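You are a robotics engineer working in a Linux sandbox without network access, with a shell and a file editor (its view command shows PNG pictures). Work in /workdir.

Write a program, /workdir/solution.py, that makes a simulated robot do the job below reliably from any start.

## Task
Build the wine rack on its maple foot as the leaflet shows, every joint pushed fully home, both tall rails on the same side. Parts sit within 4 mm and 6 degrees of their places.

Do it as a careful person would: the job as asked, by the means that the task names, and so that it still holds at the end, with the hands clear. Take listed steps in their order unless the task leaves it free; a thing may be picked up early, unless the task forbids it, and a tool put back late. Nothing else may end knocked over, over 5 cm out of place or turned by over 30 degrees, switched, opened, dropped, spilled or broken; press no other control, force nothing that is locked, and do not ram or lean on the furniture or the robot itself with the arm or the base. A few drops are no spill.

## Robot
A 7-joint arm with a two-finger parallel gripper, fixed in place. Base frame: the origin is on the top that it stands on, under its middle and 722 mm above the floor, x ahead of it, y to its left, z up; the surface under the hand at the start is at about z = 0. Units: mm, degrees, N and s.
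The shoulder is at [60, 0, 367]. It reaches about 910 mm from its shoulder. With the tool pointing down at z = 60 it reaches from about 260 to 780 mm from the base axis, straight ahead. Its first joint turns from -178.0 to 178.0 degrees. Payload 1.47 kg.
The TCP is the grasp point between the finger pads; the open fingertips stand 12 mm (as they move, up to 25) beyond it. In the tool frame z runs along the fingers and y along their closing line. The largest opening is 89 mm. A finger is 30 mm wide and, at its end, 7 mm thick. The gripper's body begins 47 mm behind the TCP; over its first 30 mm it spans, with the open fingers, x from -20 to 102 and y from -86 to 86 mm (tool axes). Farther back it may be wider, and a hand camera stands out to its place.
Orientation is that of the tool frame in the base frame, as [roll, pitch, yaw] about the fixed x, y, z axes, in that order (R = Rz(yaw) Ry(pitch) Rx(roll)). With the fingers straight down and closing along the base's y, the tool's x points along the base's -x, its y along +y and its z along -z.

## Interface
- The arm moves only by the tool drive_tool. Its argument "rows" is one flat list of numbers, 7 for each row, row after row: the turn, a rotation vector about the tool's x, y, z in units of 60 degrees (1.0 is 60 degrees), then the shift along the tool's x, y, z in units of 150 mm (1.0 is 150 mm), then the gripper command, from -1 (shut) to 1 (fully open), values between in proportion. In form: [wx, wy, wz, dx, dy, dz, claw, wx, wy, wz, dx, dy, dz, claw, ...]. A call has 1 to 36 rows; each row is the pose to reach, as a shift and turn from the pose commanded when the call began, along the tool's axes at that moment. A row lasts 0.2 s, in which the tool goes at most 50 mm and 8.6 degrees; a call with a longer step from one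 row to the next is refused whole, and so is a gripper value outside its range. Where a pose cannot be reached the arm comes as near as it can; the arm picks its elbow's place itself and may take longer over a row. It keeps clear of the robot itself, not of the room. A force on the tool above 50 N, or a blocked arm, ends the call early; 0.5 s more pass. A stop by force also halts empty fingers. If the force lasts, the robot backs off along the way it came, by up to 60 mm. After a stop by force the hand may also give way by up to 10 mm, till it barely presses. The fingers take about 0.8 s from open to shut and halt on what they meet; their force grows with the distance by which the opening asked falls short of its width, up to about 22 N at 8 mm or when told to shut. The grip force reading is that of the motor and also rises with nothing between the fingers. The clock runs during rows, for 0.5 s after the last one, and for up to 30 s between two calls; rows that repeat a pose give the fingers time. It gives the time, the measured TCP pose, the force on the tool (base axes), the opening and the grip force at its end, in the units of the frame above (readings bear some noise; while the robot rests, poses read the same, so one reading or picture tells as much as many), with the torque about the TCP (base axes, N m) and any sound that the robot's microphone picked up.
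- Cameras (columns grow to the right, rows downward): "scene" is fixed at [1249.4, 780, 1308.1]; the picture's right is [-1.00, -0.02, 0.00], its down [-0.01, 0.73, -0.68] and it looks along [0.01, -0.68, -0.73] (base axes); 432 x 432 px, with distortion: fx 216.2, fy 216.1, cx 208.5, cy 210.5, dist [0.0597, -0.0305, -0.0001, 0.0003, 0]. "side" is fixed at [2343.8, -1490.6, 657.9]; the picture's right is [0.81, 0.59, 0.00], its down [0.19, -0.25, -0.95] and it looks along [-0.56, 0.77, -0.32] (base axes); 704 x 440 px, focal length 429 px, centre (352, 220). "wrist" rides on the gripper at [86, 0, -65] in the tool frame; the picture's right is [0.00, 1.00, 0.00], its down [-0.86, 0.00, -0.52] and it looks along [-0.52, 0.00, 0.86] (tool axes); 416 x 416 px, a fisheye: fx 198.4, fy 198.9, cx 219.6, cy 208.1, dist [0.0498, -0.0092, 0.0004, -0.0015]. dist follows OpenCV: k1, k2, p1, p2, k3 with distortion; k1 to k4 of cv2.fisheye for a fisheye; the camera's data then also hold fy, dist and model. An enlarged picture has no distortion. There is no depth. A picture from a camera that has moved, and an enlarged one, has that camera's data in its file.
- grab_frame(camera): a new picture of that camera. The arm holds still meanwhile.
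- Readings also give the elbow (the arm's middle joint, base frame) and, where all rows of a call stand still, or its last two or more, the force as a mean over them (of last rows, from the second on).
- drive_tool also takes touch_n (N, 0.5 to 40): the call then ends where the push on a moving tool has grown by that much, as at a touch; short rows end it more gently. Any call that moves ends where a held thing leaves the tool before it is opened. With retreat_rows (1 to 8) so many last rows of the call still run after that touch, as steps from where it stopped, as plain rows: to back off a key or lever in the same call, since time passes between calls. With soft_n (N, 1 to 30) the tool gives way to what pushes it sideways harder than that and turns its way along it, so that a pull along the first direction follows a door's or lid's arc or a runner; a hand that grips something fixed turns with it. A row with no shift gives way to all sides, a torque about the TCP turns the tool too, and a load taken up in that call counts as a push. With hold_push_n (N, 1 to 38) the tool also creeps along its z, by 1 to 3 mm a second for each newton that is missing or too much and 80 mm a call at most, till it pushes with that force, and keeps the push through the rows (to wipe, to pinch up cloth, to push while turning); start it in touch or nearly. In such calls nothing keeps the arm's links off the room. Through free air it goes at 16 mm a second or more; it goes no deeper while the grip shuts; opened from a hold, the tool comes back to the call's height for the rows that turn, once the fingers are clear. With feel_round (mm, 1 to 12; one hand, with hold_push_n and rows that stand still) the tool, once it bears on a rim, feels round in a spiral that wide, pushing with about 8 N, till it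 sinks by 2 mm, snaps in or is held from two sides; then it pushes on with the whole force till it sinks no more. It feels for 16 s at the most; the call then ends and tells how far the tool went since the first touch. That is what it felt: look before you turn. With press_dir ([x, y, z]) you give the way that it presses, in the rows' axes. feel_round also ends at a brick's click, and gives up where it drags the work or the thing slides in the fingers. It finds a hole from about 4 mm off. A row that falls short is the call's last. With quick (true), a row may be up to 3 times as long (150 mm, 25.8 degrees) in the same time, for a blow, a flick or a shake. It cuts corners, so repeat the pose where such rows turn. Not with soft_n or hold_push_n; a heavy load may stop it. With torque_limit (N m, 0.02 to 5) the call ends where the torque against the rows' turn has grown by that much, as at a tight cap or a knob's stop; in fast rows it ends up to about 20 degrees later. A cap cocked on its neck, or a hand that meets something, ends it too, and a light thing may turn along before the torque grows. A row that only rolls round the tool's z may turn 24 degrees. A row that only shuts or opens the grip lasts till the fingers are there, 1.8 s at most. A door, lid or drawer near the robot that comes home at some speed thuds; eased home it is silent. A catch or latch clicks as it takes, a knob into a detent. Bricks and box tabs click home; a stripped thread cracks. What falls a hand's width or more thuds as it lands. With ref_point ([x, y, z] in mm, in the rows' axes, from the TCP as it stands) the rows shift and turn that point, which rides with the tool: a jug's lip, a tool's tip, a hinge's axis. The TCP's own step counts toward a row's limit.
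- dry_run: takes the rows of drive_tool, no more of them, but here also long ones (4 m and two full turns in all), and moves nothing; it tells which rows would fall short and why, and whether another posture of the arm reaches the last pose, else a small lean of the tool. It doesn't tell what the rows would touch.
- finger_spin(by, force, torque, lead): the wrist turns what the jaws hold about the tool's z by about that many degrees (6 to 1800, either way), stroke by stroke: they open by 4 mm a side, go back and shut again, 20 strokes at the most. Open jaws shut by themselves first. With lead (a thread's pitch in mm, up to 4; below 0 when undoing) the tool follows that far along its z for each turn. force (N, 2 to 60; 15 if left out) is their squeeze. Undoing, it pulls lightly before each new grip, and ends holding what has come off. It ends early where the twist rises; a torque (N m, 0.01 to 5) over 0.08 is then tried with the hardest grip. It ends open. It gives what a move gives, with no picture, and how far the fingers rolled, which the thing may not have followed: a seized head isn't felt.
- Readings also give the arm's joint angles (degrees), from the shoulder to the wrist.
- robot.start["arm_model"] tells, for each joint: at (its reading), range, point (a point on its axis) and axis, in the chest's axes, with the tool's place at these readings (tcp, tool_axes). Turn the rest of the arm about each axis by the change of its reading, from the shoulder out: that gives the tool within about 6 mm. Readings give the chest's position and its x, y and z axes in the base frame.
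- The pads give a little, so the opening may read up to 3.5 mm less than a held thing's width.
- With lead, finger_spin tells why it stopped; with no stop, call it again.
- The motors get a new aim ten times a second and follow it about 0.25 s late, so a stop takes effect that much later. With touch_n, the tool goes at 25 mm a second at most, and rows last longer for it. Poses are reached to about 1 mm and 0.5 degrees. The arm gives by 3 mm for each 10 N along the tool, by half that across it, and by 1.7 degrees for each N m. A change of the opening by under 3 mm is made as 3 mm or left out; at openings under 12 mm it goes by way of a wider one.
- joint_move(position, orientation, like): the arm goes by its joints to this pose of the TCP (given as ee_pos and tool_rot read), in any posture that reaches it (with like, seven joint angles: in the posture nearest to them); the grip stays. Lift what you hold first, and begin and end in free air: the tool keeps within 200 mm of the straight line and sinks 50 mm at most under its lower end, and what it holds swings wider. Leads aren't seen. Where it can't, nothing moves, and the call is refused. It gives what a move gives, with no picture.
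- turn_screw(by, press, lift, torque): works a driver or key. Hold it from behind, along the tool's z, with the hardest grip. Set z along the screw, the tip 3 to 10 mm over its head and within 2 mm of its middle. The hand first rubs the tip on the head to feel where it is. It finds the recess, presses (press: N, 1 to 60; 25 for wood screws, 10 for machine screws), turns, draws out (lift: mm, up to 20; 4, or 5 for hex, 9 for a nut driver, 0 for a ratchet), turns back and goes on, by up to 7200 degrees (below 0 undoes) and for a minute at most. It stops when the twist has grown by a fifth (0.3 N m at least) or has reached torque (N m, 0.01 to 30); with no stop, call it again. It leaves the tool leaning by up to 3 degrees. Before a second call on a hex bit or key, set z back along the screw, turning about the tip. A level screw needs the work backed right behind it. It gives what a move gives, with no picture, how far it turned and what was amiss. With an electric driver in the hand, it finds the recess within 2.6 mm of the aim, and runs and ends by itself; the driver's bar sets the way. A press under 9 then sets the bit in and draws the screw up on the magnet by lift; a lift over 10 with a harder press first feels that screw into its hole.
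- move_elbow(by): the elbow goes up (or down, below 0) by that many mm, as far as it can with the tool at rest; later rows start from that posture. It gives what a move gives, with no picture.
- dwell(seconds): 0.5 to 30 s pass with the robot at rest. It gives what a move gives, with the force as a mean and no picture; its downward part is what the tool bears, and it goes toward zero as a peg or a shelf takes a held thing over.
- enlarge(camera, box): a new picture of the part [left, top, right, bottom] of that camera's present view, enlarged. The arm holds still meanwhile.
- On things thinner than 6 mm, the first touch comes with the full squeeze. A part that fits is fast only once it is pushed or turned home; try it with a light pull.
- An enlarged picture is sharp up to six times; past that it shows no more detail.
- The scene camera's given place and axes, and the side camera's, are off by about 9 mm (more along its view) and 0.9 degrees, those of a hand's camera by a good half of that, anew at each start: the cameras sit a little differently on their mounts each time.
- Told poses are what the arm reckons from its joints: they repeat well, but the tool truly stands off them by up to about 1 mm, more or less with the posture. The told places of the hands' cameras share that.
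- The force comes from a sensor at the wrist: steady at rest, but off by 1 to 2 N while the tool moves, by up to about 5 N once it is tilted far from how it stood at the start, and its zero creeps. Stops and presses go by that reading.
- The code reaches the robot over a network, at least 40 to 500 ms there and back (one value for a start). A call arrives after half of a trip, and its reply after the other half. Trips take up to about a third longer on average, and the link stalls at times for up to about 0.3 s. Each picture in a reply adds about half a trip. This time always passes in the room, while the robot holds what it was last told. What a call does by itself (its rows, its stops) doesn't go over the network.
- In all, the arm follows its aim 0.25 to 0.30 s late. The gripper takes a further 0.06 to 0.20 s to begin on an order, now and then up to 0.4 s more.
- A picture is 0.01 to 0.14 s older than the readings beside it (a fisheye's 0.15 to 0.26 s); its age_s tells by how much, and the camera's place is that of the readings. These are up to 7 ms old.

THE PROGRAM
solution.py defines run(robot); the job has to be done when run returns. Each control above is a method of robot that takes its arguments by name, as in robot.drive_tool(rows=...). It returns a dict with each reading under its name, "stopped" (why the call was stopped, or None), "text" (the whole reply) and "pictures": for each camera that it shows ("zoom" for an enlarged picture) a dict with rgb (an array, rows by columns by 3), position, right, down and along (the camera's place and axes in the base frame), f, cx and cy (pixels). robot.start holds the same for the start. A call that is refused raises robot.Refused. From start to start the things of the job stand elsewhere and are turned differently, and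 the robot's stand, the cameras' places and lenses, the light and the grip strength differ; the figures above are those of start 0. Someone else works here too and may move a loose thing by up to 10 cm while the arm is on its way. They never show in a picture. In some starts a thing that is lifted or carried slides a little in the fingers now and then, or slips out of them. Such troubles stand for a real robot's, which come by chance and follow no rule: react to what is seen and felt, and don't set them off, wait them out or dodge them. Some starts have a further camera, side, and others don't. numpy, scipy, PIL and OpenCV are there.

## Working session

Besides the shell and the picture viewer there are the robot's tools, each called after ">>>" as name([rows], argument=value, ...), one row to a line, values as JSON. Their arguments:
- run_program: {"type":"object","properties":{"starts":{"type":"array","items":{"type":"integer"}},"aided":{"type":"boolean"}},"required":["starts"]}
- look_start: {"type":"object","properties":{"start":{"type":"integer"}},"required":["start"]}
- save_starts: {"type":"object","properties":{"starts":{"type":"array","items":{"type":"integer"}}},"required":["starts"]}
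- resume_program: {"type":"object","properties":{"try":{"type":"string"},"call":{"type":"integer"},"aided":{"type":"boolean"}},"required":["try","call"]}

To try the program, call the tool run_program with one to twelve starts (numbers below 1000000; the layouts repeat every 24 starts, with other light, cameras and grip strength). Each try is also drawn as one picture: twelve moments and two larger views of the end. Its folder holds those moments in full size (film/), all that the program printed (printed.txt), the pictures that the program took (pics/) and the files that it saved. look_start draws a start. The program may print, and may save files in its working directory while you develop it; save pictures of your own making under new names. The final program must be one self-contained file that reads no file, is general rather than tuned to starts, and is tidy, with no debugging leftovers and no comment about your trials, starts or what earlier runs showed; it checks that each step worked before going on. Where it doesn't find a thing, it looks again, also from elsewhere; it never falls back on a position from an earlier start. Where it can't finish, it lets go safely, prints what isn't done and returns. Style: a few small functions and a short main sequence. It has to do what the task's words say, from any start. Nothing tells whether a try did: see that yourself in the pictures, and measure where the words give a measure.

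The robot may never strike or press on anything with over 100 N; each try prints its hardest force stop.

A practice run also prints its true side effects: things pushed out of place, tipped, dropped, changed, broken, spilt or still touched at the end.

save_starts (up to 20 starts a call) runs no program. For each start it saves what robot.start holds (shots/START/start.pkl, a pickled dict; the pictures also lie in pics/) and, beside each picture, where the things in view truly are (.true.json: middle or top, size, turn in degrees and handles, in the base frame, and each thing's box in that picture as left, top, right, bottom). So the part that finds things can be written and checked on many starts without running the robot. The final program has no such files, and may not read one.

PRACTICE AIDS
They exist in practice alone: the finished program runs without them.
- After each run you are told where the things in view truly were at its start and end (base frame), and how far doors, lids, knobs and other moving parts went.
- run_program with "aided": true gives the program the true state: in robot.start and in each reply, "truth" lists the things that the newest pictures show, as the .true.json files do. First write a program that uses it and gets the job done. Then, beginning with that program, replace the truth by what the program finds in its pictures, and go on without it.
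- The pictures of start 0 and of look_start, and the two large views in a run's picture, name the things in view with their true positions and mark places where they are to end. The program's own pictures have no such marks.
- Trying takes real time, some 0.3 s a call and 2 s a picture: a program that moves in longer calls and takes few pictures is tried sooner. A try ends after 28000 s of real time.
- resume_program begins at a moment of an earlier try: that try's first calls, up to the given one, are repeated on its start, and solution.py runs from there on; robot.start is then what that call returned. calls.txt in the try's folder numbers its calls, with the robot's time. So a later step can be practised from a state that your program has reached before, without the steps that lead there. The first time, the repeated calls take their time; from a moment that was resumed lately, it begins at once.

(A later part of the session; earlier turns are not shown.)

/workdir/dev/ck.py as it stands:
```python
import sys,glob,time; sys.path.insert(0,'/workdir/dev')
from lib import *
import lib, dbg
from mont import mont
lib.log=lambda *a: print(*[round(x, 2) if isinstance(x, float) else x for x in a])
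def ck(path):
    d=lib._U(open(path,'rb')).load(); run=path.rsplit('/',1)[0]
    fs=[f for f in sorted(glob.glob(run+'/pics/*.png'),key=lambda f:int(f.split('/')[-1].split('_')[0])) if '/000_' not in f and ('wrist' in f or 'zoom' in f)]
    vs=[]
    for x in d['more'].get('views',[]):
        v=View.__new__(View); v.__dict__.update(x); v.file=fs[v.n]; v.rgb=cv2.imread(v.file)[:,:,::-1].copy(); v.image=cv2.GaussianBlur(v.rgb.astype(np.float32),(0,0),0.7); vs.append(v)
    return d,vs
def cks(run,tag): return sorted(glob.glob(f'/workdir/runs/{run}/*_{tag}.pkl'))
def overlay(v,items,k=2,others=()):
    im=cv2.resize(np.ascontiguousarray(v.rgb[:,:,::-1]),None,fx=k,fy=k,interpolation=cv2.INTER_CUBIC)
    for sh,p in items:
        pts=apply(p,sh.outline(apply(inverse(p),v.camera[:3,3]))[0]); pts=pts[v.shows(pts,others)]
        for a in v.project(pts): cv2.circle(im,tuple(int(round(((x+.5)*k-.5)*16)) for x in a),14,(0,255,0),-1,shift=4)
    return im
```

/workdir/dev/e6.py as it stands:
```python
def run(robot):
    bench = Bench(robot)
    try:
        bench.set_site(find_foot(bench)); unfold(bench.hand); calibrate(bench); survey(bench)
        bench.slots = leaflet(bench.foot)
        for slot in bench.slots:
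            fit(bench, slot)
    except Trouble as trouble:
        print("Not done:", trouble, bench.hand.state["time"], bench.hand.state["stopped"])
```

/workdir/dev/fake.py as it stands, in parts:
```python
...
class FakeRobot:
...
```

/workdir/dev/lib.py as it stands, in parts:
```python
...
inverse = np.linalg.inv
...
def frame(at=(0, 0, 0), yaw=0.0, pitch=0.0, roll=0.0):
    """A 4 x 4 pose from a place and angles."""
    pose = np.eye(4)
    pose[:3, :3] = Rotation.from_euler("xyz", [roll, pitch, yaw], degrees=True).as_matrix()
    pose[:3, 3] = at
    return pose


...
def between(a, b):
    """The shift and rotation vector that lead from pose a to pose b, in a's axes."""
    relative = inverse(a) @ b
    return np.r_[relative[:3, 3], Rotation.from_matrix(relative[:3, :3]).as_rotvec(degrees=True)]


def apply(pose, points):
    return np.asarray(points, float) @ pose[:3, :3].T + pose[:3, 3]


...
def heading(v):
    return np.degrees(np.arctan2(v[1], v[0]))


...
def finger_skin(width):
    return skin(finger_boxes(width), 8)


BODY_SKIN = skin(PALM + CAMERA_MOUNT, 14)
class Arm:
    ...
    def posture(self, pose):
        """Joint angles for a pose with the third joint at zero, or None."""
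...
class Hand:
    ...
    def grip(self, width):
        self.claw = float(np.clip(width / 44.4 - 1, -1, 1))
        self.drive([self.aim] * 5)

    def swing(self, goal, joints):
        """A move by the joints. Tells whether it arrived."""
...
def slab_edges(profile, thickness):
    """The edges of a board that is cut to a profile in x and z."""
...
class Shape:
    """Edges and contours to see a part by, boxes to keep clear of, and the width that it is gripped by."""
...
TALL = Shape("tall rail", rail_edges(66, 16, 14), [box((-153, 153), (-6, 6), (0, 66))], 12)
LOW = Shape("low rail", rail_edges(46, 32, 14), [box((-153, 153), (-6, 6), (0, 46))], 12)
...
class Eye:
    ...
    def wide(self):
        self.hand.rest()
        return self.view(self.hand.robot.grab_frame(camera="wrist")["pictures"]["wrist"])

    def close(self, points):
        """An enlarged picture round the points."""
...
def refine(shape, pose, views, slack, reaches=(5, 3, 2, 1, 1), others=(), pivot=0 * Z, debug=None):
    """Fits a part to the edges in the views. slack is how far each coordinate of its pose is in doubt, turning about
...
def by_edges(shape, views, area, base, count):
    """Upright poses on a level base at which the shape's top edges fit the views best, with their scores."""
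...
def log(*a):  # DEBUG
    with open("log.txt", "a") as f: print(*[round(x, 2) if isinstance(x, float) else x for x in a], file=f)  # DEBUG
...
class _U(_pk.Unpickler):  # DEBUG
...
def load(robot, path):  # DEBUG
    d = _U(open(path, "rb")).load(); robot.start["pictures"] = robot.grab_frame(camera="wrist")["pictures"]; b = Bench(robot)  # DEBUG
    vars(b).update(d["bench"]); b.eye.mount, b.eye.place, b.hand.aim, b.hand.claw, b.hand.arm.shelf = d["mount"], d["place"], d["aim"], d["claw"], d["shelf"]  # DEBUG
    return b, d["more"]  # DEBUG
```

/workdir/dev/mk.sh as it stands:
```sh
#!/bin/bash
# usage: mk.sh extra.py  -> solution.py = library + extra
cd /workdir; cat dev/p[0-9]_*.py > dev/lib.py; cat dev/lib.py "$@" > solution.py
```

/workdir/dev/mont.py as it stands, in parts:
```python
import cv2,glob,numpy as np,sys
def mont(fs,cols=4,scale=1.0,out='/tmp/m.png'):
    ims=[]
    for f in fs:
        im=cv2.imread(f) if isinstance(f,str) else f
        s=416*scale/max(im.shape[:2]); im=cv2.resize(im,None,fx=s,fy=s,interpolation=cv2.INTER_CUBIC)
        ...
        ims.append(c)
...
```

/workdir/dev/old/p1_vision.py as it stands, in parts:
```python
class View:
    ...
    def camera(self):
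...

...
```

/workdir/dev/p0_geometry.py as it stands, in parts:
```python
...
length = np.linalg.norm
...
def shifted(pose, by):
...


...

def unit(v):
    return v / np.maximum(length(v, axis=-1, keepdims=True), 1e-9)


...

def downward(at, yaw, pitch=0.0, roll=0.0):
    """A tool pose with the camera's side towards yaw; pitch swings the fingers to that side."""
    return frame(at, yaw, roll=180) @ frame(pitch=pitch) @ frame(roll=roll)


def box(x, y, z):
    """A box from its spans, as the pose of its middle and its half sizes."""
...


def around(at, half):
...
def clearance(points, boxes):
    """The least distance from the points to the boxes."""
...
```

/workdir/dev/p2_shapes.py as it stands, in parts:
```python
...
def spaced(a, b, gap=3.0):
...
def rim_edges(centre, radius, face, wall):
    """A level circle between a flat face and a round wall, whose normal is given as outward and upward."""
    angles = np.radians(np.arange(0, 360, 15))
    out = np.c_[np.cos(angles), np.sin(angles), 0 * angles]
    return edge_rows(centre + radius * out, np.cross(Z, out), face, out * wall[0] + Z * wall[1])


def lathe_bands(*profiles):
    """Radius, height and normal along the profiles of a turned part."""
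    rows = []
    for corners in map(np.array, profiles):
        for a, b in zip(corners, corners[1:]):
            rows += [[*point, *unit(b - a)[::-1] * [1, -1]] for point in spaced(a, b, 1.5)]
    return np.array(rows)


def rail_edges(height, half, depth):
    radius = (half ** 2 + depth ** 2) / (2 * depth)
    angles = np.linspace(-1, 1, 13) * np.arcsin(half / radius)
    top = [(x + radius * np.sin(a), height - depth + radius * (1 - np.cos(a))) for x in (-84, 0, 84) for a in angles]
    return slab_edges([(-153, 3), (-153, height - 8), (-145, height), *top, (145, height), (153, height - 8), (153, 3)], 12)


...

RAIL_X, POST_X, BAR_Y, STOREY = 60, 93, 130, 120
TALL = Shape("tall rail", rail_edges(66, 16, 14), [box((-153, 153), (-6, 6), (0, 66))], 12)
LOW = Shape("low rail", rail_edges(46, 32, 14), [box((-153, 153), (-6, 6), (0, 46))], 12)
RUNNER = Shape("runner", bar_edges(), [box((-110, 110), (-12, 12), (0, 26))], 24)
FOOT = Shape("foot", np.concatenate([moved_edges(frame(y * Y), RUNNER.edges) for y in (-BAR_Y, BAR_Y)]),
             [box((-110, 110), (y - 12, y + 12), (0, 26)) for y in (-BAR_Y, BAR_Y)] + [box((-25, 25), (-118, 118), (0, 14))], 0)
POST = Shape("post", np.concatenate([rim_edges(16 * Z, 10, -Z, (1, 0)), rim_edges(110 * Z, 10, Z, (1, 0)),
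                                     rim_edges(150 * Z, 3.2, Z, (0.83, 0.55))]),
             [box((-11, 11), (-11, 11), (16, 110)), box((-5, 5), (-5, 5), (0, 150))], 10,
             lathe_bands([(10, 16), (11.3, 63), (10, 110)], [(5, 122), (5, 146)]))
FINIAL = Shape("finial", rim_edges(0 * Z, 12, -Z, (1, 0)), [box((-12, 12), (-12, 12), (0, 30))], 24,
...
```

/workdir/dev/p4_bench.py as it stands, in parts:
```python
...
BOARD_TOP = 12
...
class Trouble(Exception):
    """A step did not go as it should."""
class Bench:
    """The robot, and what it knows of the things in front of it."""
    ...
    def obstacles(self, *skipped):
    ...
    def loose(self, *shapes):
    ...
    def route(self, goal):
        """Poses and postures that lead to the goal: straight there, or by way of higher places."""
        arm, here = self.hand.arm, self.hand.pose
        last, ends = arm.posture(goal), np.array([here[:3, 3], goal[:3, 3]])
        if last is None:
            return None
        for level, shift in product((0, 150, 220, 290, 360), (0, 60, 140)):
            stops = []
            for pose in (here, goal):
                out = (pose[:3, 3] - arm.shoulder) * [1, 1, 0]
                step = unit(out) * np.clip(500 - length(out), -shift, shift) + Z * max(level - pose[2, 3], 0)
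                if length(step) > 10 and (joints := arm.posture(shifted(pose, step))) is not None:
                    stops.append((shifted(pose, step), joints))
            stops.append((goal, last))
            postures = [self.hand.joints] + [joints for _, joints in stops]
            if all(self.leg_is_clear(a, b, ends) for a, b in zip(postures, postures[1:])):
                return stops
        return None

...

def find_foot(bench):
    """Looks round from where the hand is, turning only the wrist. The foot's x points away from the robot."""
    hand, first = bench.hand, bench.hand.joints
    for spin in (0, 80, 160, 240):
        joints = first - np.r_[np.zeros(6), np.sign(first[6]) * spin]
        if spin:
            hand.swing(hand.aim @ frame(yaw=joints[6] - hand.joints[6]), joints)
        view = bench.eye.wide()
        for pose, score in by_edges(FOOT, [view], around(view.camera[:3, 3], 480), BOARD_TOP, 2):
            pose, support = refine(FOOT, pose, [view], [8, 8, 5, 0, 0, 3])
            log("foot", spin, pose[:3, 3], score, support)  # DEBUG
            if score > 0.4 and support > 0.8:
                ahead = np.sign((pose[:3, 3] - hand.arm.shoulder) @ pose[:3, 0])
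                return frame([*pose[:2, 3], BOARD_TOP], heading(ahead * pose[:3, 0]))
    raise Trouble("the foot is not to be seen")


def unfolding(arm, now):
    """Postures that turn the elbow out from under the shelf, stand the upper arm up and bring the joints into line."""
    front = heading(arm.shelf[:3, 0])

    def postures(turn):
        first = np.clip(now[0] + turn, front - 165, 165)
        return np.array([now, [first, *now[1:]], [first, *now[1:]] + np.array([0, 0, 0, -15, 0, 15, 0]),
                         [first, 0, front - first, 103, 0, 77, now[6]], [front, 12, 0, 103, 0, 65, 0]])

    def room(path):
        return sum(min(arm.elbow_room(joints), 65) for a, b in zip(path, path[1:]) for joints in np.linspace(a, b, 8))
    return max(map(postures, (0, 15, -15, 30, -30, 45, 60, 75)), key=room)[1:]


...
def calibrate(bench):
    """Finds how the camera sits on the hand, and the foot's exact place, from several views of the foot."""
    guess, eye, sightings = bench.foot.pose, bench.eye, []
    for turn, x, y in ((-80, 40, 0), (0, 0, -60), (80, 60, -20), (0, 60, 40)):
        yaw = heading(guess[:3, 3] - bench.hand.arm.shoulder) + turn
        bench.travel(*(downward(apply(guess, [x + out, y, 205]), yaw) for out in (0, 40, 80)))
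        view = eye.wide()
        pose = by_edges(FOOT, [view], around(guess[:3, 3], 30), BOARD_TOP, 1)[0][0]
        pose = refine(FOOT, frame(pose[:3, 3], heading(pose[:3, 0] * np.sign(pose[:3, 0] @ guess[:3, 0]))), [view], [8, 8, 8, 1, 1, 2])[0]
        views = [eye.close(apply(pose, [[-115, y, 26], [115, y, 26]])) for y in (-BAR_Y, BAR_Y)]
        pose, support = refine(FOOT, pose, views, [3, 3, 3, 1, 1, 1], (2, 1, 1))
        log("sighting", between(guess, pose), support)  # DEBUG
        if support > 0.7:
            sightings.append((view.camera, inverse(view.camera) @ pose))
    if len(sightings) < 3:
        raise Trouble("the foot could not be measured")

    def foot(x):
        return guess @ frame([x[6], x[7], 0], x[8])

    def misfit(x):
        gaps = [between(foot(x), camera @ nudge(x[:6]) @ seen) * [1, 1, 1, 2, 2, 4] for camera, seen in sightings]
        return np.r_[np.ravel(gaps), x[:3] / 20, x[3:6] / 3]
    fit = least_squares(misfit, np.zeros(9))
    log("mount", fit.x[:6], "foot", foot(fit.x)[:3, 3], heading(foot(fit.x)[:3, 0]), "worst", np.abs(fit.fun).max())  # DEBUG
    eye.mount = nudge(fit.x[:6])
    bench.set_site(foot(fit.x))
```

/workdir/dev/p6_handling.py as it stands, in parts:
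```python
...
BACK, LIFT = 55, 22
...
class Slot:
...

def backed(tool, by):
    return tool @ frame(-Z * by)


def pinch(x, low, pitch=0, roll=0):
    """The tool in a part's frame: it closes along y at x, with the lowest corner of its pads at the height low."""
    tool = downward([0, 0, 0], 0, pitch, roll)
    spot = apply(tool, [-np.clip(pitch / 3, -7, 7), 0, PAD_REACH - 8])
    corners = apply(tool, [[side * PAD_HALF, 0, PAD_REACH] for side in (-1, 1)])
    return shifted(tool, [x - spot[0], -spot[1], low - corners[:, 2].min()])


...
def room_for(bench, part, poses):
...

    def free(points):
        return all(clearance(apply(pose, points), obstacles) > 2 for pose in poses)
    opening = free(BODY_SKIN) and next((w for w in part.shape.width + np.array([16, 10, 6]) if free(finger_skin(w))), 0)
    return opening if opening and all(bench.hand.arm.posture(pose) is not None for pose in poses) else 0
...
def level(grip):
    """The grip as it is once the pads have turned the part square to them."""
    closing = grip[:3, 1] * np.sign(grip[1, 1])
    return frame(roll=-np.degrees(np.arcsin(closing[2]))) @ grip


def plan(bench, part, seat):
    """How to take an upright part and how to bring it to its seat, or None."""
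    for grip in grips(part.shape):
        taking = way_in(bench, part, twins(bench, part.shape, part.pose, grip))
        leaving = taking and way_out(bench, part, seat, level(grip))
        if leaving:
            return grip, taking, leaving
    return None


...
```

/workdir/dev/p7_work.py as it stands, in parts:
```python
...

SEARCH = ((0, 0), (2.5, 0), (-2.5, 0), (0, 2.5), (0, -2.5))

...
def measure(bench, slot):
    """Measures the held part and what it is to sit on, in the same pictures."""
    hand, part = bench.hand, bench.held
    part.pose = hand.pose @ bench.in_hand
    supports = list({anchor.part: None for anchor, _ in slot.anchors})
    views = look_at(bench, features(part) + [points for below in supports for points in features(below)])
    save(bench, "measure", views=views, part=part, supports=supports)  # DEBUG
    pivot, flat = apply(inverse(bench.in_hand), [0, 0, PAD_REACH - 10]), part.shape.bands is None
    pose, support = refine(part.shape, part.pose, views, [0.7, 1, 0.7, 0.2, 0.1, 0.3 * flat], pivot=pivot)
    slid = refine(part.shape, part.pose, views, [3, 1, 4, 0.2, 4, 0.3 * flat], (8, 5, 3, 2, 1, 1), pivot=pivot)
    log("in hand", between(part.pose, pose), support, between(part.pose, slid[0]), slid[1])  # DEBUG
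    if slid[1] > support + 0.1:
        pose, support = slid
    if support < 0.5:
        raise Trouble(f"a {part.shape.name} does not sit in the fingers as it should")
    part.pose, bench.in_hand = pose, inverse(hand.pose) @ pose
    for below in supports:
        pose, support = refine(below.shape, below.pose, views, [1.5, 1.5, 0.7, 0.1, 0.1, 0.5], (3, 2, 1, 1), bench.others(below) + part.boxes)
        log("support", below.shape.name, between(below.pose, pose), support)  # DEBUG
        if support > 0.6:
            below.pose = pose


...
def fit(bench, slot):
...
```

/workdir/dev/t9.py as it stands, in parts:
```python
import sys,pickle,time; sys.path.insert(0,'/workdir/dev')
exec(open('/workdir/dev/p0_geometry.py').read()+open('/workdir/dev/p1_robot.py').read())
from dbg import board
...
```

```bash
cd /workdir; python3 - <<'EOF'
p='dev/p2_shapes.py'; s=open(p).read()
s=s.replace("angles = np.radians(np.arange(0, 360, 15))","angles = np.radians(np.arange(0, 360, 7.5 if radius > 8 else 15))")
s=s.replace("for point in spaced(a, b, 1.5)]","for point in spaced(a, b)]")
s=s.replace("rim_edges(16 * Z, 10, -Z, (1, 0)), rim_edges(110 * Z, 10, Z, (1, 0))","rim_edges(16 * Z, 9.9, -Z, (1, 0)), rim_edges(111 * Z, 9.9, Z, (1, 0))")
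s=s.replace("lathe_bands([(10, 16), (11.3, 63), (10, 110)], [(5, 122), (5, 146)])","lathe_bands([(9.8, 16), (11.3, 63.5), (9.8, 111)], [(4.9, 122), (4.9, 146)])").replace("(16, 110))","(16, 111))")
s=s.replace("60, 93, 130, 120","60, 93, 130, 121")
open(p,'w').write(s)
EOF
dev/mk.sh dev/e6.py; cd dev; cat > a.py <<'EOF'
from ck import *
for run in ('031_start1','031_start2','031_start3','031_start4','031_start6'):
  for f,g in zip(cks(run,'inspect'),cks(run,'measure')):
    d,vs=ck(f); p=d['more']['part']
    if p.shape is not POST: continue
    T=frame(yaw=heading(vs[0].tool[:3,0])-heading(p.pose[:3,0])); out=[]
    pose,s=refine(POST,p.pose,vs,[4,4,1.5,0,0,0],others=[b for q in d['bench']['parts'] if q is not p for b in q.boxes]); out+=[between(p.pose@T,pose@T)[:3],round(s,2)]
    d2,v2=ck(g); q=d2['more']['part']
    # in-hand guess had the new inspect been used
    old=inverse(v2[0].tool)@q.pose
    piv=apply(inverse(old),[0,0,14])
    for sl in ([2,1,2,.2,.1,0],[3,1,4,.2,4,0]):
        pose,s=refine(POST,q.pose,v2,sl,pivot=piv); out+=[between(q.pose,pose)[[0,1,2,4]],round(s,2)]
    print(run[-1],round(np.degrees(np.arcsin(vs[0].tool[2,0]))),*out)
EOF
python3 a.py | cut -c1-900
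```

```text
1 0 [-0.12 -0.02  0.37] 0.92 [ 0.46 -0.33  0.81 -0.  ] 0.78 [ 0.49 -0.33  0.91  0.01] 0.76
1 -15 [ 0.9  -0.34  0.77] 0.94 [ 0.82  0.33  0.96 -0.03] 0.9 [ 0.84  0.34  0.84 -0.14] 0.9
1 -30 [ 0.67 -0.51  0.83] 0.89 [ 2.21  0.03  0.57 -0.04] 0.93 [ 2.07  0.01 -0.06 -0.68] 0.93
2 0 [-0.53 -0.44  0.85] 0.93 [-0.2   0.62 -0.01 -0.01] 0.86 [-0.19  0.62 -0.23 -0.13] 0.86
2 -15 [-0.35 -0.26  0.79] 0.93 [ 0.55  0.26 -0.25  0.  ] 0.88 [ 0.56  0.25 -0.22  0.03] 0.88
2 -30 [ 0.26 -0.5   0.77] 0.9 [ 0.93  0.44  0.46 -0.03] 0.86 [ 2.86  0.39  0.3  -1.18] 0.93
3 0 [ 0.39 -0.07  0.6 ] 0.91 [-0.85  0.07  0.44  0.01] 0.82 [-0.83  0.08  0.62  0.09] 0.79
3 -15 [ 0.9  -0.73  0.59] 0.92 [ 0.45  0.1   0.09 -0.03] 0.94 [ 0.44  0.11 -0.15 -0.2 ] 0.93
3 -30 [ 0.99 -0.69  0.41] 0.92 [ 1.44  0.06  0.86 -0.02] 0.91 [ 1.4   0.05  0.59 -0.26] 0.91
3 -45 [ 1.19 -0.86  0.54] 0.92 [-1.06  0.29 -0.07  0.  ] 0.83 [-1.09  0.3  -0.08  0.01] 0.83
4 0 [0.05 0.09 0.55] 0.93 [ 0.83 -0.3   0.57 -0.02] 0.9 [ 0.86 -0.29  0.43 -0.12] 0.91
4 -15 [ 0.65 -0.    0.71] 0.91 [ 1.6  -0.07  0.72 -0.02] 0.9 [ 1.62 -0.08  0.57 -0.15] 0.9
4 -30 [ 0.72 -0.35  0.26] 0.9 [ 0.51 -0.13  0.09 -0.03] 0.93 [ 0.23 -0.15 -0.52 -0.6 ] 0.93
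4 -45 [ 0.73 -0.26  0.24] 0.93 [ 0.02 -0.15 -0.46 -0.  ] 0.82 [-1.53 -0.2  -1.89 -0.07] 0.78
6 0 [0.3  0.12 0.73] 0.92 [ 1.24  0.63  0.74 -0.01] 0.83 [ 1.33  0.64  0.84 -0.01] 0.84
6 -15 [ 0.58 -0.28  0.93] 0.94 [ 2.5  -0.12  1.4  -0.05] 0.91 [ 2.71  0.    1.16 -0.34] 0.91
6 -30 [ 0.41 -0.55  0.74] 0.83 [ 1.69 -0.16  0.14 -0.02] 0.91 [ 1.65 -0.18 -0.49 -0.68] 0.91
6 -45 [-1.28 -1.3   1.01] 0.86 [-1.06 -0.8  -1.1   0.  ] 0.79 [-1.08 -0.8  -1.12 -0.05] 0.79
```

```bash
cd /workdir/dev; cat > a.py <<'EOF'
from ck import *
import s1
def edges(q):
    height,half,depth,pitch,end,ch,chz=q
    radius = (half ** 2 + depth ** 2) / (2 * depth); angles = np.linspace(-1, 1, 13) * np.arcsin(half / radius)
    top = [(x + radius * np.sin(a), height - depth + radius * (1 - np.cos(a))) for x in (-pitch, 0, pitch) for a in angles]
    return slab_edges([(-end, 3), (-end, height - chz), (-end+ch, height), *top, (end-ch, height), (end, height - chz), (end, 3)], 12)
for SH,q in ((TALL,[66,16,14,84,153,8,8.]),(LOW,[46,32,14,84,153,8,8.])):
  data=[]
  for run in ('031_start1','031_start2','031_start3','031_start4','031_start6'):
    for f in cks(run,'inspect')+cks(run,'verify')+cks(run,'measure'):
        d,vs=ck(f); p=d['more']['part']
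        if p.shape is SH:
            o=[b for x in d['bench']['parts'] if x is not p for b in x.boxes] if 'meas' not in f else []
            sl=[2,2,0.3,0,0,1] if 'meas' not in f else [2,2,2,0,0,1]
            pose,s=refine(SH,p.pose,vs[:2],sl,others=o)
            if s>.8 and ('meas' in f or p.pose[2,3]<50): data.append((f[-11:-4],p.pose,pose,vs[:2],o,sl))
  def cost(q,show=False):
    sh=Shape('r',edges(q),SH.boxes,12); c=0; R={}
    for tag,p0,pose,vs,o,sl in data:
        g={}; pose=pose.copy()
        if 'meas' not in tag: pose[2,3]=12
        p,s=refine(sh,pose,vs,sl,(1.5,1),others=o,debug=g); c+=np.where(g['found'],np.minimum(g['miss']**2,0.7**2),0.49).mean()
        if show:
            p,s=refine(sh,pose,vs,[2,2,2,0,2,1],others=o); T=frame(yaw=180*(vs[0].tool[:3,0]@p[:3,0]<0)); R.setdefault(tag,[]).append(between(p0@T,p@T)[[0,2,4]])
    for k in R: print(k,np.mean(R[k],0),np.std(R[k],0))
    return c
  q=np.array(q); best=cost(q,True); print(best,len(data))
  for st in (0.6,0.3):
    for i in range(7):
        for s in (1,-1):
            while True:
                t=q.copy(); t[i]+=s*st; c=cost(t)
                if c<best: q,best=t,c
                else: break
    print(q,best)
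  cost(q,True)
EOF
time python3 a.py | cut -c1-900
```

```text
inspect [ 0.22  0.72 -0.03] [1.02 0.4  0.18]
_verify [-0.25  1.    0.32] [0.39 0.3  0.29]
measure [ 0.81 -0.25 -0.07] [0.7  0.4  0.28]
1.2875212277614767 19
[ 66.6  16.   14.6  84.6 153.    8.    9.2] 0.7324393170643599
[ 66.6  16.   14.6  84.6 153.    8.    8.9] 0.7156549251626795
inspect [0.39 0.06 0.02] [0.39 0.15 0.08]
_verify [-0.3   0.1   0.11] [0.55 0.08 0.11]
measure [ 0.45 -1.16 -0.25] [0.75 0.41 0.37]
inspect [0.79 0.33 0.23] [0.49 0.57 0.24]
_verify [-0.11  0.7   0.11] [0.47 0.26 0.19]
measure [0.8  0.11 0.4 ] [0.48 0.42 0.18]
1.3591716903606696 17
[ 47.2  31.4  13.4  85.2 152.4   8.    8. ] 0.9547964506379558
[ 47.2  31.7  13.7  84.6 152.4   8.    8. ] 0.7152962567485363
inspect [ 0.52 -0.21 -0.17] [0.27 0.62 0.18]
_verify [ 0.15 -0.03 -0.03] [0.42 0.1  0.08]
measure [ 0.7  -1.03 -0.01] [0.5  0.25 0.09]
real	0m27.169s
user	0m25.545s
sys	0m0.319s
```

```bash
cd /workdir; python3 - <<'EOF'
def sub(p,*pairs):
    s=open(p).read()
    for a,b in pairs:
        assert a in s,(p,a); s=s.replace(a,b)
    open(p,'w').write(s)
sub('dev/p2_shapes.py',
 ("for x in (-84, 0, 84) for a in angles]","for x in (-84.6, 0, 84.6) for a in angles]"),
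 ("    return slab_edges([(-153, 3), (-153, height - 8), (-145, height), *top, (145, height), (153, height - 8), (153, 3)], 12)",
  "    end = [(144.7, height), (152.7, height - 8.5), (152.7, 3)]\n    return slab_edges([*((-x, z) for x, z in end[::-1]), *top, *end], 12)"),
 ("rail_edges(66, 16, 14), [box((-153, 153), (-6, 6), (0, 66))]","rail_edges(66.6, 16, 14.6), [box((-153, 153), (-6, 6), (0, 66.6))]"),
 ("rail_edges(46, 32, 14), [box((-153, 153), (-6, 6), (0, 46))]","rail_edges(47, 31.7, 13.7), [box((-153, 153), (-6, 6), (0, 47))]"))
sub('dev/p6_handling.py',
 ("tool = downward([0, 0, 0], 0, pitch, roll)","tool = frame(roll=roll) @ downward([0, 0, 0], 0, pitch)"),
 ('''    closing = grip[:3, 1] * np.sign(grip[1, 1])
    return frame(roll=-np.degrees(np.arcsin(closing[2]))) @ grip
''','''    square = frame(roll=np.degrees(np.arcsin(grip[2, 1]))) @ grip
    return shifted(square, -Y * square[1, 3])
'''))
sub('dev/p0_geometry.py',
 ("def downward(at, yaw, pitch=0.0, roll=0.0):","def downward(at, yaw, pitch=0.0):"),(" @ frame(pitch=pitch) @ frame(roll=roll)"," @ frame(pitch=pitch)"),
 ("def unit(v):","def backed(tool, by):\n    return tool @ frame(-Z * by)\n\n\ndef unit(v):"))
sub('dev/p6_handling.py',("def backed(tool, by):\n    return tool @ frame(-Z * by)\n\n\n",""))
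s=open('dev/p4_bench.py').read()
a=s.index("        for level, shift in product((0, 150"); b=s.index("            stops.append((goal, last))")
s=s[:a]+'''        for back, level, shift in product((0, 60), (0, 150, 220, 290, 360), (0, 60, 140)):
            vias = [backed(here, back), backed(goal, back)]
            for pose in vias[:]:
                out = (pose[:3, 3] - arm.shoulder) * [1, 1, 0]
                step = unit(out) * np.clip(500 - length(out), -shift, shift) + Z * max(level - pose[2, 3], 0)
                vias[-1:-1] = [shifted(pose, step)] * int(length(step) > 10)
            stops = [(pose, joints) for pose in (vias if back else vias[1:-1]) if (joints := arm.posture(pose)) is not None]
'''+s[b:]
a=s.index("def find_foot"); b=s.index("def unfolding")
s=s[:a]+'''def sight_foot(bench, view, area):
    """The foot as a view shows it, with its x away from the robot, and the support for that."""
    guesses = [pose for lift in (-8, 0, 8) for pose, score in by_edges(FOOT, [view], area, BOARD_TOP + lift, 2) if score > 0.3]
    pose, support = max((refine(FOOT, pose, [view], [8, 8, 8, 0.5, 0.5, 3]) for pose in guesses),
                        key=lambda fit: fit[1], default=(area[0], 0))
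    return pose @ frame(yaw=180 * ((pose[:3, 3] - bench.hand.arm.shoulder) @ pose[:3, 0] < 0)), support


def find_foot(bench):
    """Looks round from where the hand is, turning only the wrist."""
    hand, first = bench.hand, bench.hand.joints
    for spin in (0, 80, 160, 240):
        joints = first - np.r_[np.zeros(6), np.sign(first[6]) * spin]
        if spin:
            hand.swing(hand.aim @ frame(yaw=joints[6] - hand.joints[6]), joints)
        view = bench.eye.wide()
        pose, support = sight_foot(bench, view, around(view.camera[:3, 3], 480))
        log("foot", spin, pose[:3, 3], support)  # DEBUG
        if support > 0.85:
            return frame([*pose[:2, 3], BOARD_TOP], heading(pose[:3, 0]))
    raise Trouble("the foot is not to be seen")


'''+s[b:]
a=s.index("        pose = by_edges(FOOT, [view], around(guess"); b=s.index("        views = [eye.close(apply(pose, [[-115")
s=s[:a]+"        pose = sight_foot(bench, view, around(guess[:3, 3], 130))[0]\n"+s[b:]
s=s.replace("if support > 0.7:\n            sightings","if support > 0.85:\n            sightings")
open('dev/p4_bench.py','w').write(s)
sub('dev/p7_work.py',("SEARCH = ((0, 0), (2.5, 0), (-2.5, 0), (0, 2.5), (0, -2.5))","SEARCH = ((0, 0), (-2, 0), (2, 0), (0, 2), (0, -2), (-4, 0), (4, 0))"),
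 ("[0.7, 1, 0.7, 0.2, 0.1, 0.3 * flat]","[1, 1, 1, 0.2, 0.1, 0.3 * flat]"))
EOF
dev/mk.sh dev/e6.py; cd dev; cat >> ck.py <<'EOF'
def bench_at(path):
    from fake import FakeRobot
    d=lib._U(open(path,'rb')).load(); n=int(path.split('_start')[1].split('/')[0]); b=Bench(FakeRobot(n))
    vars(b).update(d['bench']); b.eye.mount,b.eye.place,b.hand.aim,b.hand.claw,b.hand.arm.shelf=d['mount'],d['place'],d['aim'],d['claw'],d['shelf']
    b.hand.state=dict(b.hand.state,ee_pos=d['aim'][:3,3],tool_rot=Rotation.from_matrix(d['aim'][:3,:3]).as_euler('xyz',degrees=True),grip_width=44.4*(d['claw']+1)); b.hand.state['joint angles']=b.hand.arm.posture(d['aim'])
    return b,d['more']
EOF
sed -i 's#f.runs/#f"/workdir/runs/#; s#survey.pkl.,#survey.pkl",#' s1.py; cat > a.py <<'EOF'
from ck import *
b,_=bench_at(cks('031_start4','fit')[-1]); slot=[s for s in b.slots if not s.part][0]
for part in b.loose(slot.shape):
    g,(t,o),_=plan(b,part,slot.seat); b.hand.state['grip_width']=o; t0=time.time(); r=b.route(backed(t,BACK)); print(part.middle,between(frame(roll=180),g),r and [p[:3,3] for p,_ in r],time.time()-t0)
    print(clearance(apply(backed(t,BACK),BODY_SKIN),b.obstacles()), clearance(apply(b.hand.pose,BODY_SKIN),b.obstacles()),clearance(apply(b.hand.pose,finger_skin(o)),b.obstacles()))
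print(level(pinch(0,11,35,10)), pinch(0,11,35,0))
EOF
python3 a.py
```

```text
[ 375.64 -143.36   25.  ] [ -0.56   0.   -31.55   0.   -15.     0.  ] [array([ 275.83, -298.59,  220.  ]), array([ 389.32, -143.37,  220.  ]), array([ 389.32, -143.37,   96.67])] 0.24029254913330078
49.888773505228286 96.28873357558868 31.620701012594512
[ 375.69 -200.27   25.  ] [  2.19   0.   -32.72   0.   -30.    -0.  ] None 2.318927526473999
2.8825595181766923 96.28873357558868 31.620701012594512
[[ 0.82  0.    0.57 -3.73]
 [-0.   -1.    0.    0.  ]
 [ 0.57 -0.   -0.82 39.17]
 [ 0.    0.    0.    1.  ]] [[ 0.82  0.    0.57 -3.73]
 [ 0.   -1.   -0.    0.  ]
 [ 0.57  0.   -0.82 39.67]
 [ 0.    0.    0.    1.  ]]
```

```bash
cd /workdir; cat > dev/sub.py <<'EOF'
def sub(p,*pairs):
    p='/workdir/dev/'+p; s=open(p).read()
    for a,b in pairs:
        assert a in s,(p,a); s=s.replace(a,b)
    open(p,'w').write(s)
def cut(p,a,b,new):
    p='/workdir/dev/'+p; s=open(p).read(); i=s.index(a); j=s.index(b,i) if b else len(s)
    open(p,'w').write(s[:i]+new+s[j:])
EOF
cd dev; python3 - <<'EOF'
from sub import *
sub('p6_handling.py',('''    def free(points):
        return all(clearance(apply(pose, points), obstacles) > 2 for pose in poses)
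    opening = free(BODY_SKIN) and next((w for w in part.shape.width + np.array([16, 10, 6]) if free(finger_skin(w))), 0)''',
'''    def free(points, margin):
        return all(clearance(apply(pose, points), obstacles) > margin for pose in poses)
    opening = free(BODY_SKIN, 7) and next((w for w in part.shape.width + np.array([16, 10, 6]) if free(finger_skin(w), 2)), 0)'''),
("        if leaving:\n","        if leaving and bench.route(backed(taking[0], BACK)):\n"))
EOF
cd ..; dev/mk.sh dev/e6.py; cat > dev/lg.sh <<'EOF'
#!/bin/bash
# compact log view: lg.sh run [n]
grep -v '^seen\|^unfold\|^sight\|^held\|^pushed\|^gripped\|^at grip\|^above\|^corr\|^lifted' /workdir/runs/$1/log.txt | sed 's/  */ /g; s/\[ /[/g; s/ \]/]/g; s/stopped in row/row/; s/-0\. /0 /g; s/0\. /0 /g; s/-\?0\.\]/0]/g' | cut -c1-${3:-120} | tail -${2:-20}
EOF
chmod +x dev/lg.sh
```

```text
(no output)
```

>>> run_program(starts=[1,2,3,4,5,6])

```text
start 1: the program ran to its end; ended at 539 s after 344 calls; force stops 0; side effects: none; picture: runs/032_start1/film.png
truly, at the start (base frame, mm): tall notched rail middle [679.0, -148.0, 45.0], turned -135.0 degrees; low scalloped rail middle [755.0, -185.0, 35.0], turned -135.0 degrees; notched maple runner middle [587.0, 159.0, 25.0], turned -143.0 degrees; tall notched rail middle [758.0, -228.0, 45.0], turned -135.0 degrees; low scalloped rail middle [798.0, -267.0, 35.0], turned -135.0 degrees; notched maple runner middle [365.0, 99.0, 25.0], turned 125.0 degrees; turned walnut post middle [355.0, 324.0, 89.0], turned 135.0 degrees; red finial middle [440.0, 287.0, 27.0], turned 121.0 degrees; turned walnut post middle [305.0, 274.0, 89.0], turned 135.0 degrees; red finial middle [247.0, 153.0, 27.0], turned 56.0 degrees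; turned walnut post middle [256.0, 225.0, 89.0], turned 135.0 degrees; red finial middle [300.0, 180.0, 27.0], turned 135.0 degrees; turned walnut post middle [206.0, 175.0, 89.0], turned 135.0 degrees; red finial middle [274.0, 105.0, 27.0], turned 53.0 degrees; maple rack foot middle [520.0, -32.0, 25.0], turned 135.0 degrees; wine rack parts board middle [541.0, -11.0, 15.0], turned 135.0 degrees
truly, at the end (base frame, mm): tall notched rail middle [561.0, 11.0, 45.0], turned 135.0 degrees; low scalloped rail middle [476.0, -74.0, 35.0], turned -45.0 degrees; notched maple runner middle [611.0, -123.0, 146.0], turned -45.0 degrees; tall notched rail middle [561.0, 12.0, 166.0], turned 135.0 degrees; low scalloped rail middle [477.0, -73.0, 156.0], turned -45.0 degrees; notched maple runner middle [427.0, 61.0, 146.0], turned 135.0 degrees; turned walnut post middle [677.0, -57.0, 97.0], turned 91.0 degrees; red finial middle [676.0, -57.0, 174.0], turned 129.0 degrees; turned walnut post middle [492.0, 127.0, 97.0], turned 105.0 degrees; red finial middle [247.0, 153.0, 27.0], turned 56.0 degrees; turned walnut post middle [545.0, -188.0, 97.0], turned 69.0 degrees; red finial middle [493.0, 127.0, 174.0], turned 151.0 degrees; turned walnut post middle [361.0, -5.0, 97.0], turned 90.0 degrees; red finial middle [366.0, 72.0, 27.0], turned 58.0 degrees; maple rack foot middle [519.0, -31.0, 25.0], turned 135.0 degrees; wine rack parts board middle [541.0, -10.0, 15.0], turned 135.0 degrees
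Not done: a finial is not where it was 538.0 None

start 2: the program ran to its end; ended at 421 s after 267 calls; force stops 0; side effects: none; picture: runs/032_start2/film.png
truly, at the start (base frame, mm): tall notched rail middle [375.0, -585.0, 45.0], turned 180.0 degrees; low scalloped rail middle [375.0, -641.0, 35.0], turned 180.0 degrees; notched maple runner middle [375.0, -200.0, 25.0], turned 90.0 degrees; tall notched rail middle [375.0, -697.0, 45.0], turned 180.0 degrees; low scalloped rail middle [375.0, -753.0, 35.0], turned 180.0 degrees; notched maple runner middle [375.0, -143.0, 25.0], turned 90.0 degrees; turned walnut post middle [480.0, -22.0, 89.0], turned 90.0 degrees; red finial middle [522.0, -10.0, 27.0], turned -174.0 degrees; turned walnut post middle [410.0, -22.0, 89.0], turned 90.0 degrees; red finial middle [239.0, -179.0, 27.0], turned 2.0 degrees; turned walnut post middle [340.0, -22.0, 89.0], turned 90.0 degrees; red finial middle [386.0, -71.0, 27.0], turned 140.0 degrees; turned walnut post middle [270.0, -22.0, 89.0], turned 90.0 degrees; red finial middle [281.0, 22.0, 15.0], turned -147.0 degrees; maple rack foot middle [345.0, -390.0, 25.0], turned 90.0 degrees; wine rack parts board middle [375.0, -390.0, 15.0], turned 90.0 degrees
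truly, at the end (base frame, mm): tall notched rail middle [405.0, -388.0, 45.0], turned 90.0 degrees; low scalloped rail middle [285.0, -388.0, 35.0], turned 90.0 degrees; notched maple runner middle [345.0, -518.0, 146.0], turned -90.0 degrees; tall notched rail middle [405.0, -388.0, 166.0], turned -90.0 degrees; low scalloped rail middle [375.0, -753.0, 35.0], turned 180.0 degrees; notched maple runner middle [344.0, -258.0, 146.0], turned 90.0 degrees; turned walnut post middle [438.0, -518.0, 97.0], turned 31.0 degrees; red finial middle [522.0, -10.0, 27.0], turned -174.0 degrees; turned walnut post middle [437.0, -258.0, 97.0], turned 60.0 degrees; red finial middle [239.0, -179.0, 27.0], turned 2.0 degrees; turned walnut post middle [252.0, -518.0, 97.0], turned 30.0 degrees; red finial middle [386.0, -71.0, 27.0], turned 140.0 degrees; turned walnut post middle [251.0, -258.0, 97.0], turned 31.0 degrees; red finial middle [281.0, 22.0, 15.0], turned -147.0 degrees; maple rack foot middle [345.0, -388.0, 25.0], turned 90.0 degrees; wine rack parts board middle [375.0, -390.0, 15.0], turned 90.0 degrees
Not done: no low rail can be taken 420.2 None

start 3: the program ran to its end; ended at 280 s after 176 calls; force stops 0; side effects: wr post2 is still touched; picture: runs/032_start3/film.png
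truly, at the start (base frame, mm): tall notched rail middle [679.0, -148.0, 45.0], turned -135.0 degrees; low scalloped rail middle [718.0, -188.0, 35.0], turned -135.0 degrees; notched maple runner middle [588.0, 147.0, 25.0], turned -145.0 degrees; tall notched rail middle [758.0, -228.0, 45.0], turned -135.0 degrees; low scalloped rail middle [798.0, -267.0, 35.0], turned -135.0 degrees; notched maple runner middle [366.0, 164.0, 25.0], turned 135.0 degrees; turned walnut post middle [355.0, 324.0, 89.0], turned 135.0 degrees; red finial middle [474.0, 184.0, 27.0], turned 138.0 degrees; turned walnut post middle [305.0, 274.0, 89.0], turned 135.0 degrees; red finial middle [376.0, 369.0, 27.0], turned 160.0 degrees; turned walnut post middle [256.0, 225.0, 89.0], turned 135.0 degrees; red finial middle [269.0, 53.0, 27.0], turned 178.0 degrees; turned walnut post middle [206.0, 175.0, 89.0], turned 135.0 degrees; red finial middle [259.0, 155.0, 27.0], turned -8.0 degrees; maple rack foot middle [520.0, -32.0, 25.0], turned 135.0 degrees; wine rack parts board middle [541.0, -11.0, 15.0], turned 135.0 degrees
truly, at the end (base frame, mm): tall notched rail middle [561.0, 11.0, 45.0], turned 135.0 degrees; low scalloped rail middle [477.0, -74.0, 35.0], turned 135.0 degrees; notched maple runner middle [588.0, 147.0, 25.0], turned -145.0 degrees; tall notched rail middle [758.0, -228.0, 45.0], turned -135.0 degrees; low scalloped rail middle [798.0, -267.0, 35.0], turned -135.0 degrees; notched maple runner middle [366.0, 164.0, 25.0], turned 135.0 degrees; turned walnut post middle [676.0, -57.0, 97.0], turned 90.0 degrees; red finial middle [474.0, 184.0, 27.0], turned 138.0 degrees; turned walnut post middle [492.0, 126.0, 97.0], turned 105.0 degrees; turned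 walnut post middle [548.0, -190.0, 102.0], turned 86.0 degrees; red finial middle [269.0, 53.0, 27.0], turned 178.0 degrees; turned walnut post middle [206.0, 175.0, 89.0], turned 135.0 degrees; red finial middle [259.0, 155.0, 27.0], turned -8.0 degrees; maple rack foot middle [519.0, -31.0, 25.0], turned 135.0 degrees; wine rack parts board middle [541.0, -11.0, 15.0], turned 135.0 degrees; wine rack leaflet middle [284.0, -229.0, 133.0], turned 136.0 degrees
Not done: a post does not go in 280.4 None

start 4: the program ran to its end; ended at 432 s after 272 calls; force stops 0; side effects: none; picture: runs/032_start4/film.png
truly, at the start (base frame, mm): tall notched rail middle [375.0, -585.0, 45.0], turned 180.0 degrees; low scalloped rail middle [375.0, -641.0, 35.0], turned 180.0 degrees; notched maple runner middle [375.0, -200.0, 25.0], turned 90.0 degrees; tall notched rail middle [375.0, -697.0, 45.0], turned 180.0 degrees; low scalloped rail middle [375.0, -753.0, 35.0], turned 180.0 degrees; notched maple runner middle [375.0, -143.0, 25.0], turned 90.0 degrees; turned walnut post middle [480.0, -22.0, 89.0], turned 90.0 degrees; red finial middle [496.0, -352.0, 27.0], turned -47.0 degrees; turned walnut post middle [410.0, -22.0, 89.0], turned 90.0 degrees; red finial middle [547.0, -11.0, 15.0], turned 22.0 degrees; turned walnut post middle [340.0, -22.0, 89.0], turned 90.0 degrees; red finial middle [518.0, -171.0, 27.0], turned -25.0 degrees; turned walnut post middle [270.0, -22.0, 89.0], turned 90.0 degrees; red finial middle [220.0, -142.0, 27.0], turned 41.0 degrees
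truly, at the end (base frame, mm): tall notched rail middle [405.0, -389.0, 45.0], turned 90.0 degrees; low scalloped rail middle [285.0, -390.0, 35.0], turned 90.0 degrees; notched maple runner middle [345.0, -519.0, 146.0], turned -90.0 degrees; tall notched rail middle [405.0, -389.0, 166.0], turned -90.0 degrees; low scalloped rail middle [375.0, -753.0, 35.0], turned 180.0 degrees; notched maple runner middle [345.0, -259.0, 146.0], turned 90.0 degrees; turned walnut post middle [438.0, -519.0, 97.0], turned 30.0 degrees; red finial middle [496.0, -352.0, 27.0], turned -47.0 degrees; turned walnut post middle [438.0, -259.0, 97.0], turned 60.0 degrees; red finial middle [547.0, -11.0, 15.0], turned 22.0 degrees; turned walnut post middle [252.0, -520.0, 97.0], turned 0.0 degrees; red finial middle [518.0, -171.0, 27.0], turned -25.0 degrees; turned walnut post middle [252.0, -259.0, 97.0], turned 30.0 degrees; maple rack foot middle [345.0, -389.0, 25.0], turned 90.0 degrees; wine rack parts board middle [375.0, -390.0, 15.0], turned 90.0 degrees; wine rack leaflet middle [4.0, -347.0, 133.0], turned 78.0 degrees
Not done: no low rail can be taken 431.2 None

start 5: the program ran to its end; ended at 301 s after 224 calls; force stops 0; side effects: none; picture: runs/032_start5/film.png
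truly, at the start (base frame, mm): tall notched rail middle [608.0, -78.0, 45.0], turned -135.0 degrees; low scalloped rail middle [648.0, -117.0, 35.0], turned -135.0 degrees; notched maple runner middle [336.0, 195.0, 25.0], turned 135.0 degrees; tall notched rail middle [687.0, -157.0, 45.0], turned -135.0 degrees; low scalloped rail middle [727.0, -197.0, 35.0], turned -135.0 degrees; notched maple runner middle [296.0, 235.0, 25.0], turned 135.0 degrees; turned walnut post middle [284.0, 395.0, 89.0], turned 135.0 degrees; red finial middle [505.0, 226.0, 27.0], turned 180.0 degrees; turned walnut post middle [235.0, 345.0, 89.0], turned 135.0 degrees; red finial middle [313.0, 430.0, 27.0], turned -68.0 degrees; turned walnut post middle [185.0, 296.0, 89.0], turned 135.0 degrees; red finial middle [457.0, 255.0, 27.0], turned -15.0 degrees; turned walnut post middle [136.0, 246.0, 89.0], turned 135.0 degrees; red finial middle [419.0, 337.0, 27.0], turned 86.0 degrees; wine rack parts board middle [470.0, 60.0, 15.0], turned 135.0 degrees; maple rack foot middle [449.0, 39.0, 25.0], turned 135.0 degrees
truly, at the end (base frame, mm): tall notched rail middle [492.0, 82.0, 45.0], turned 135.0 degrees; low scalloped rail middle [407.0, -3.0, 35.0], turned 135.0 degrees; notched maple runner middle [542.0, -52.0, 146.0], turned 135.0 degrees; tall notched rail middle [687.0, -157.0, 45.0], turned -135.0 degrees; low scalloped rail middle [727.0, -197.0, 35.0], turned -135.0 degrees; notched maple runner middle [231.0, 208.0, 25.0], turned 136.0 degrees; turned walnut post middle [607.0, 14.0, 97.0], turned 75.0 degrees; red finial middle [505.0, 226.0, 27.0], turned 180.0 degrees; turned walnut post middle [423.0, 197.0, 97.0], turned 105.0 degrees; turned walnut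 post middle [476.0, -118.0, 97.0], turned 62.0 degrees; red finial middle [457.0, 255.0, 27.0], turned -15.0 degrees; turned walnut post middle [292.0, 66.0, 97.0], turned 75.0 degrees; red finial middle [419.0, 337.0, 27.0], turned 86.0 degrees; wine rack parts board middle [470.0, 60.0, 15.0], turned 135.0 degrees; maple rack foot middle [449.0, 40.0, 25.0], turned 135.0 degrees
Not done: a runner is not where it was 301.2 None

start 6: the program ran to its end; ended at 508 s after 390 calls; force stops 0; side effects: none; picture: runs/032_start6/film.png
truly, at the start (base frame, mm): tall notched rail middle [679.0, -148.0, 45.0], turned -135.0 degrees; low scalloped rail middle [718.0, -188.0, 35.0], turned -135.0 degrees; notched maple runner middle [406.0, 124.0, 25.0], turned 135.0 degrees; tall notched rail middle [758.0, -228.0, 45.0], turned -135.0 degrees; low scalloped rail middle [798.0, -267.0, 35.0], turned -135.0 degrees; notched maple runner middle [366.0, 164.0, 25.0], turned 135.0 degrees; turned walnut post middle [355.0, 324.0, 89.0], turned 135.0 degrees; red finial middle [439.0, 291.0, 27.0], turned 23.0 degrees; turned walnut post middle [305.0, 274.0, 89.0], turned 135.0 degrees; red finial middle [601.0, 86.0, 27.0], turned 148.0 degrees; turned walnut post middle [256.0, 225.0, 89.0], turned 135.0 degrees; red finial middle [246.0, 130.0, 27.0], turned -134.0 degrees; turned walnut post middle [206.0, 175.0, 89.0], turned 135.0 degrees; red finial middle [521.0, 168.0, 27.0], turned -113.0 degrees; maple rack foot middle [520.0, -32.0, 25.0], turned 135.0 degrees; wine rack parts board middle [541.0, -11.0, 15.0], turned 135.0 degrees
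truly, at the end (base frame, mm): tall notched rail middle [562.0, 12.0, 45.0], turned 135.0 degrees; low scalloped rail middle [477.0, -74.0, 35.0], turned 135.0 degrees; notched maple runner middle [611.0, -122.0, 146.0], turned -45.0 degrees; tall notched rail middle [562.0, 12.0, 166.0], turned 135.0 degrees; low scalloped rail middle [477.0, -73.0, 156.0], turned -45.0 degrees; notched maple runner middle [427.0, 61.0, 146.0], turned 135.0 degrees; turned walnut post middle [677.0, -57.0, 97.0], turned 90.0 degrees; red finial middle [545.0, -188.0, 174.0], turned 9.0 degrees; turned walnut post middle [493.0, 127.0, 97.0], turned 105.0 degrees; red finial middle [677.0, -56.0, 174.0], turned 166.0 degrees; turned walnut post middle [545.0, -188.0, 97.0], turned 75.0 degrees; red finial middle [361.0, -5.0, 174.0], turned -149.0 degrees; turned walnut post middle [361.0, -5.0, 97.0], turned 89.0 degrees; red finial middle [493.0, 127.0, 174.0], turned -99.0 degrees; maple rack foot middle [519.0, -31.0, 25.0], turned 135.0 degrees; wine rack parts board middle [541.0, -11.0, 15.0], turned 135.0 degrees
```

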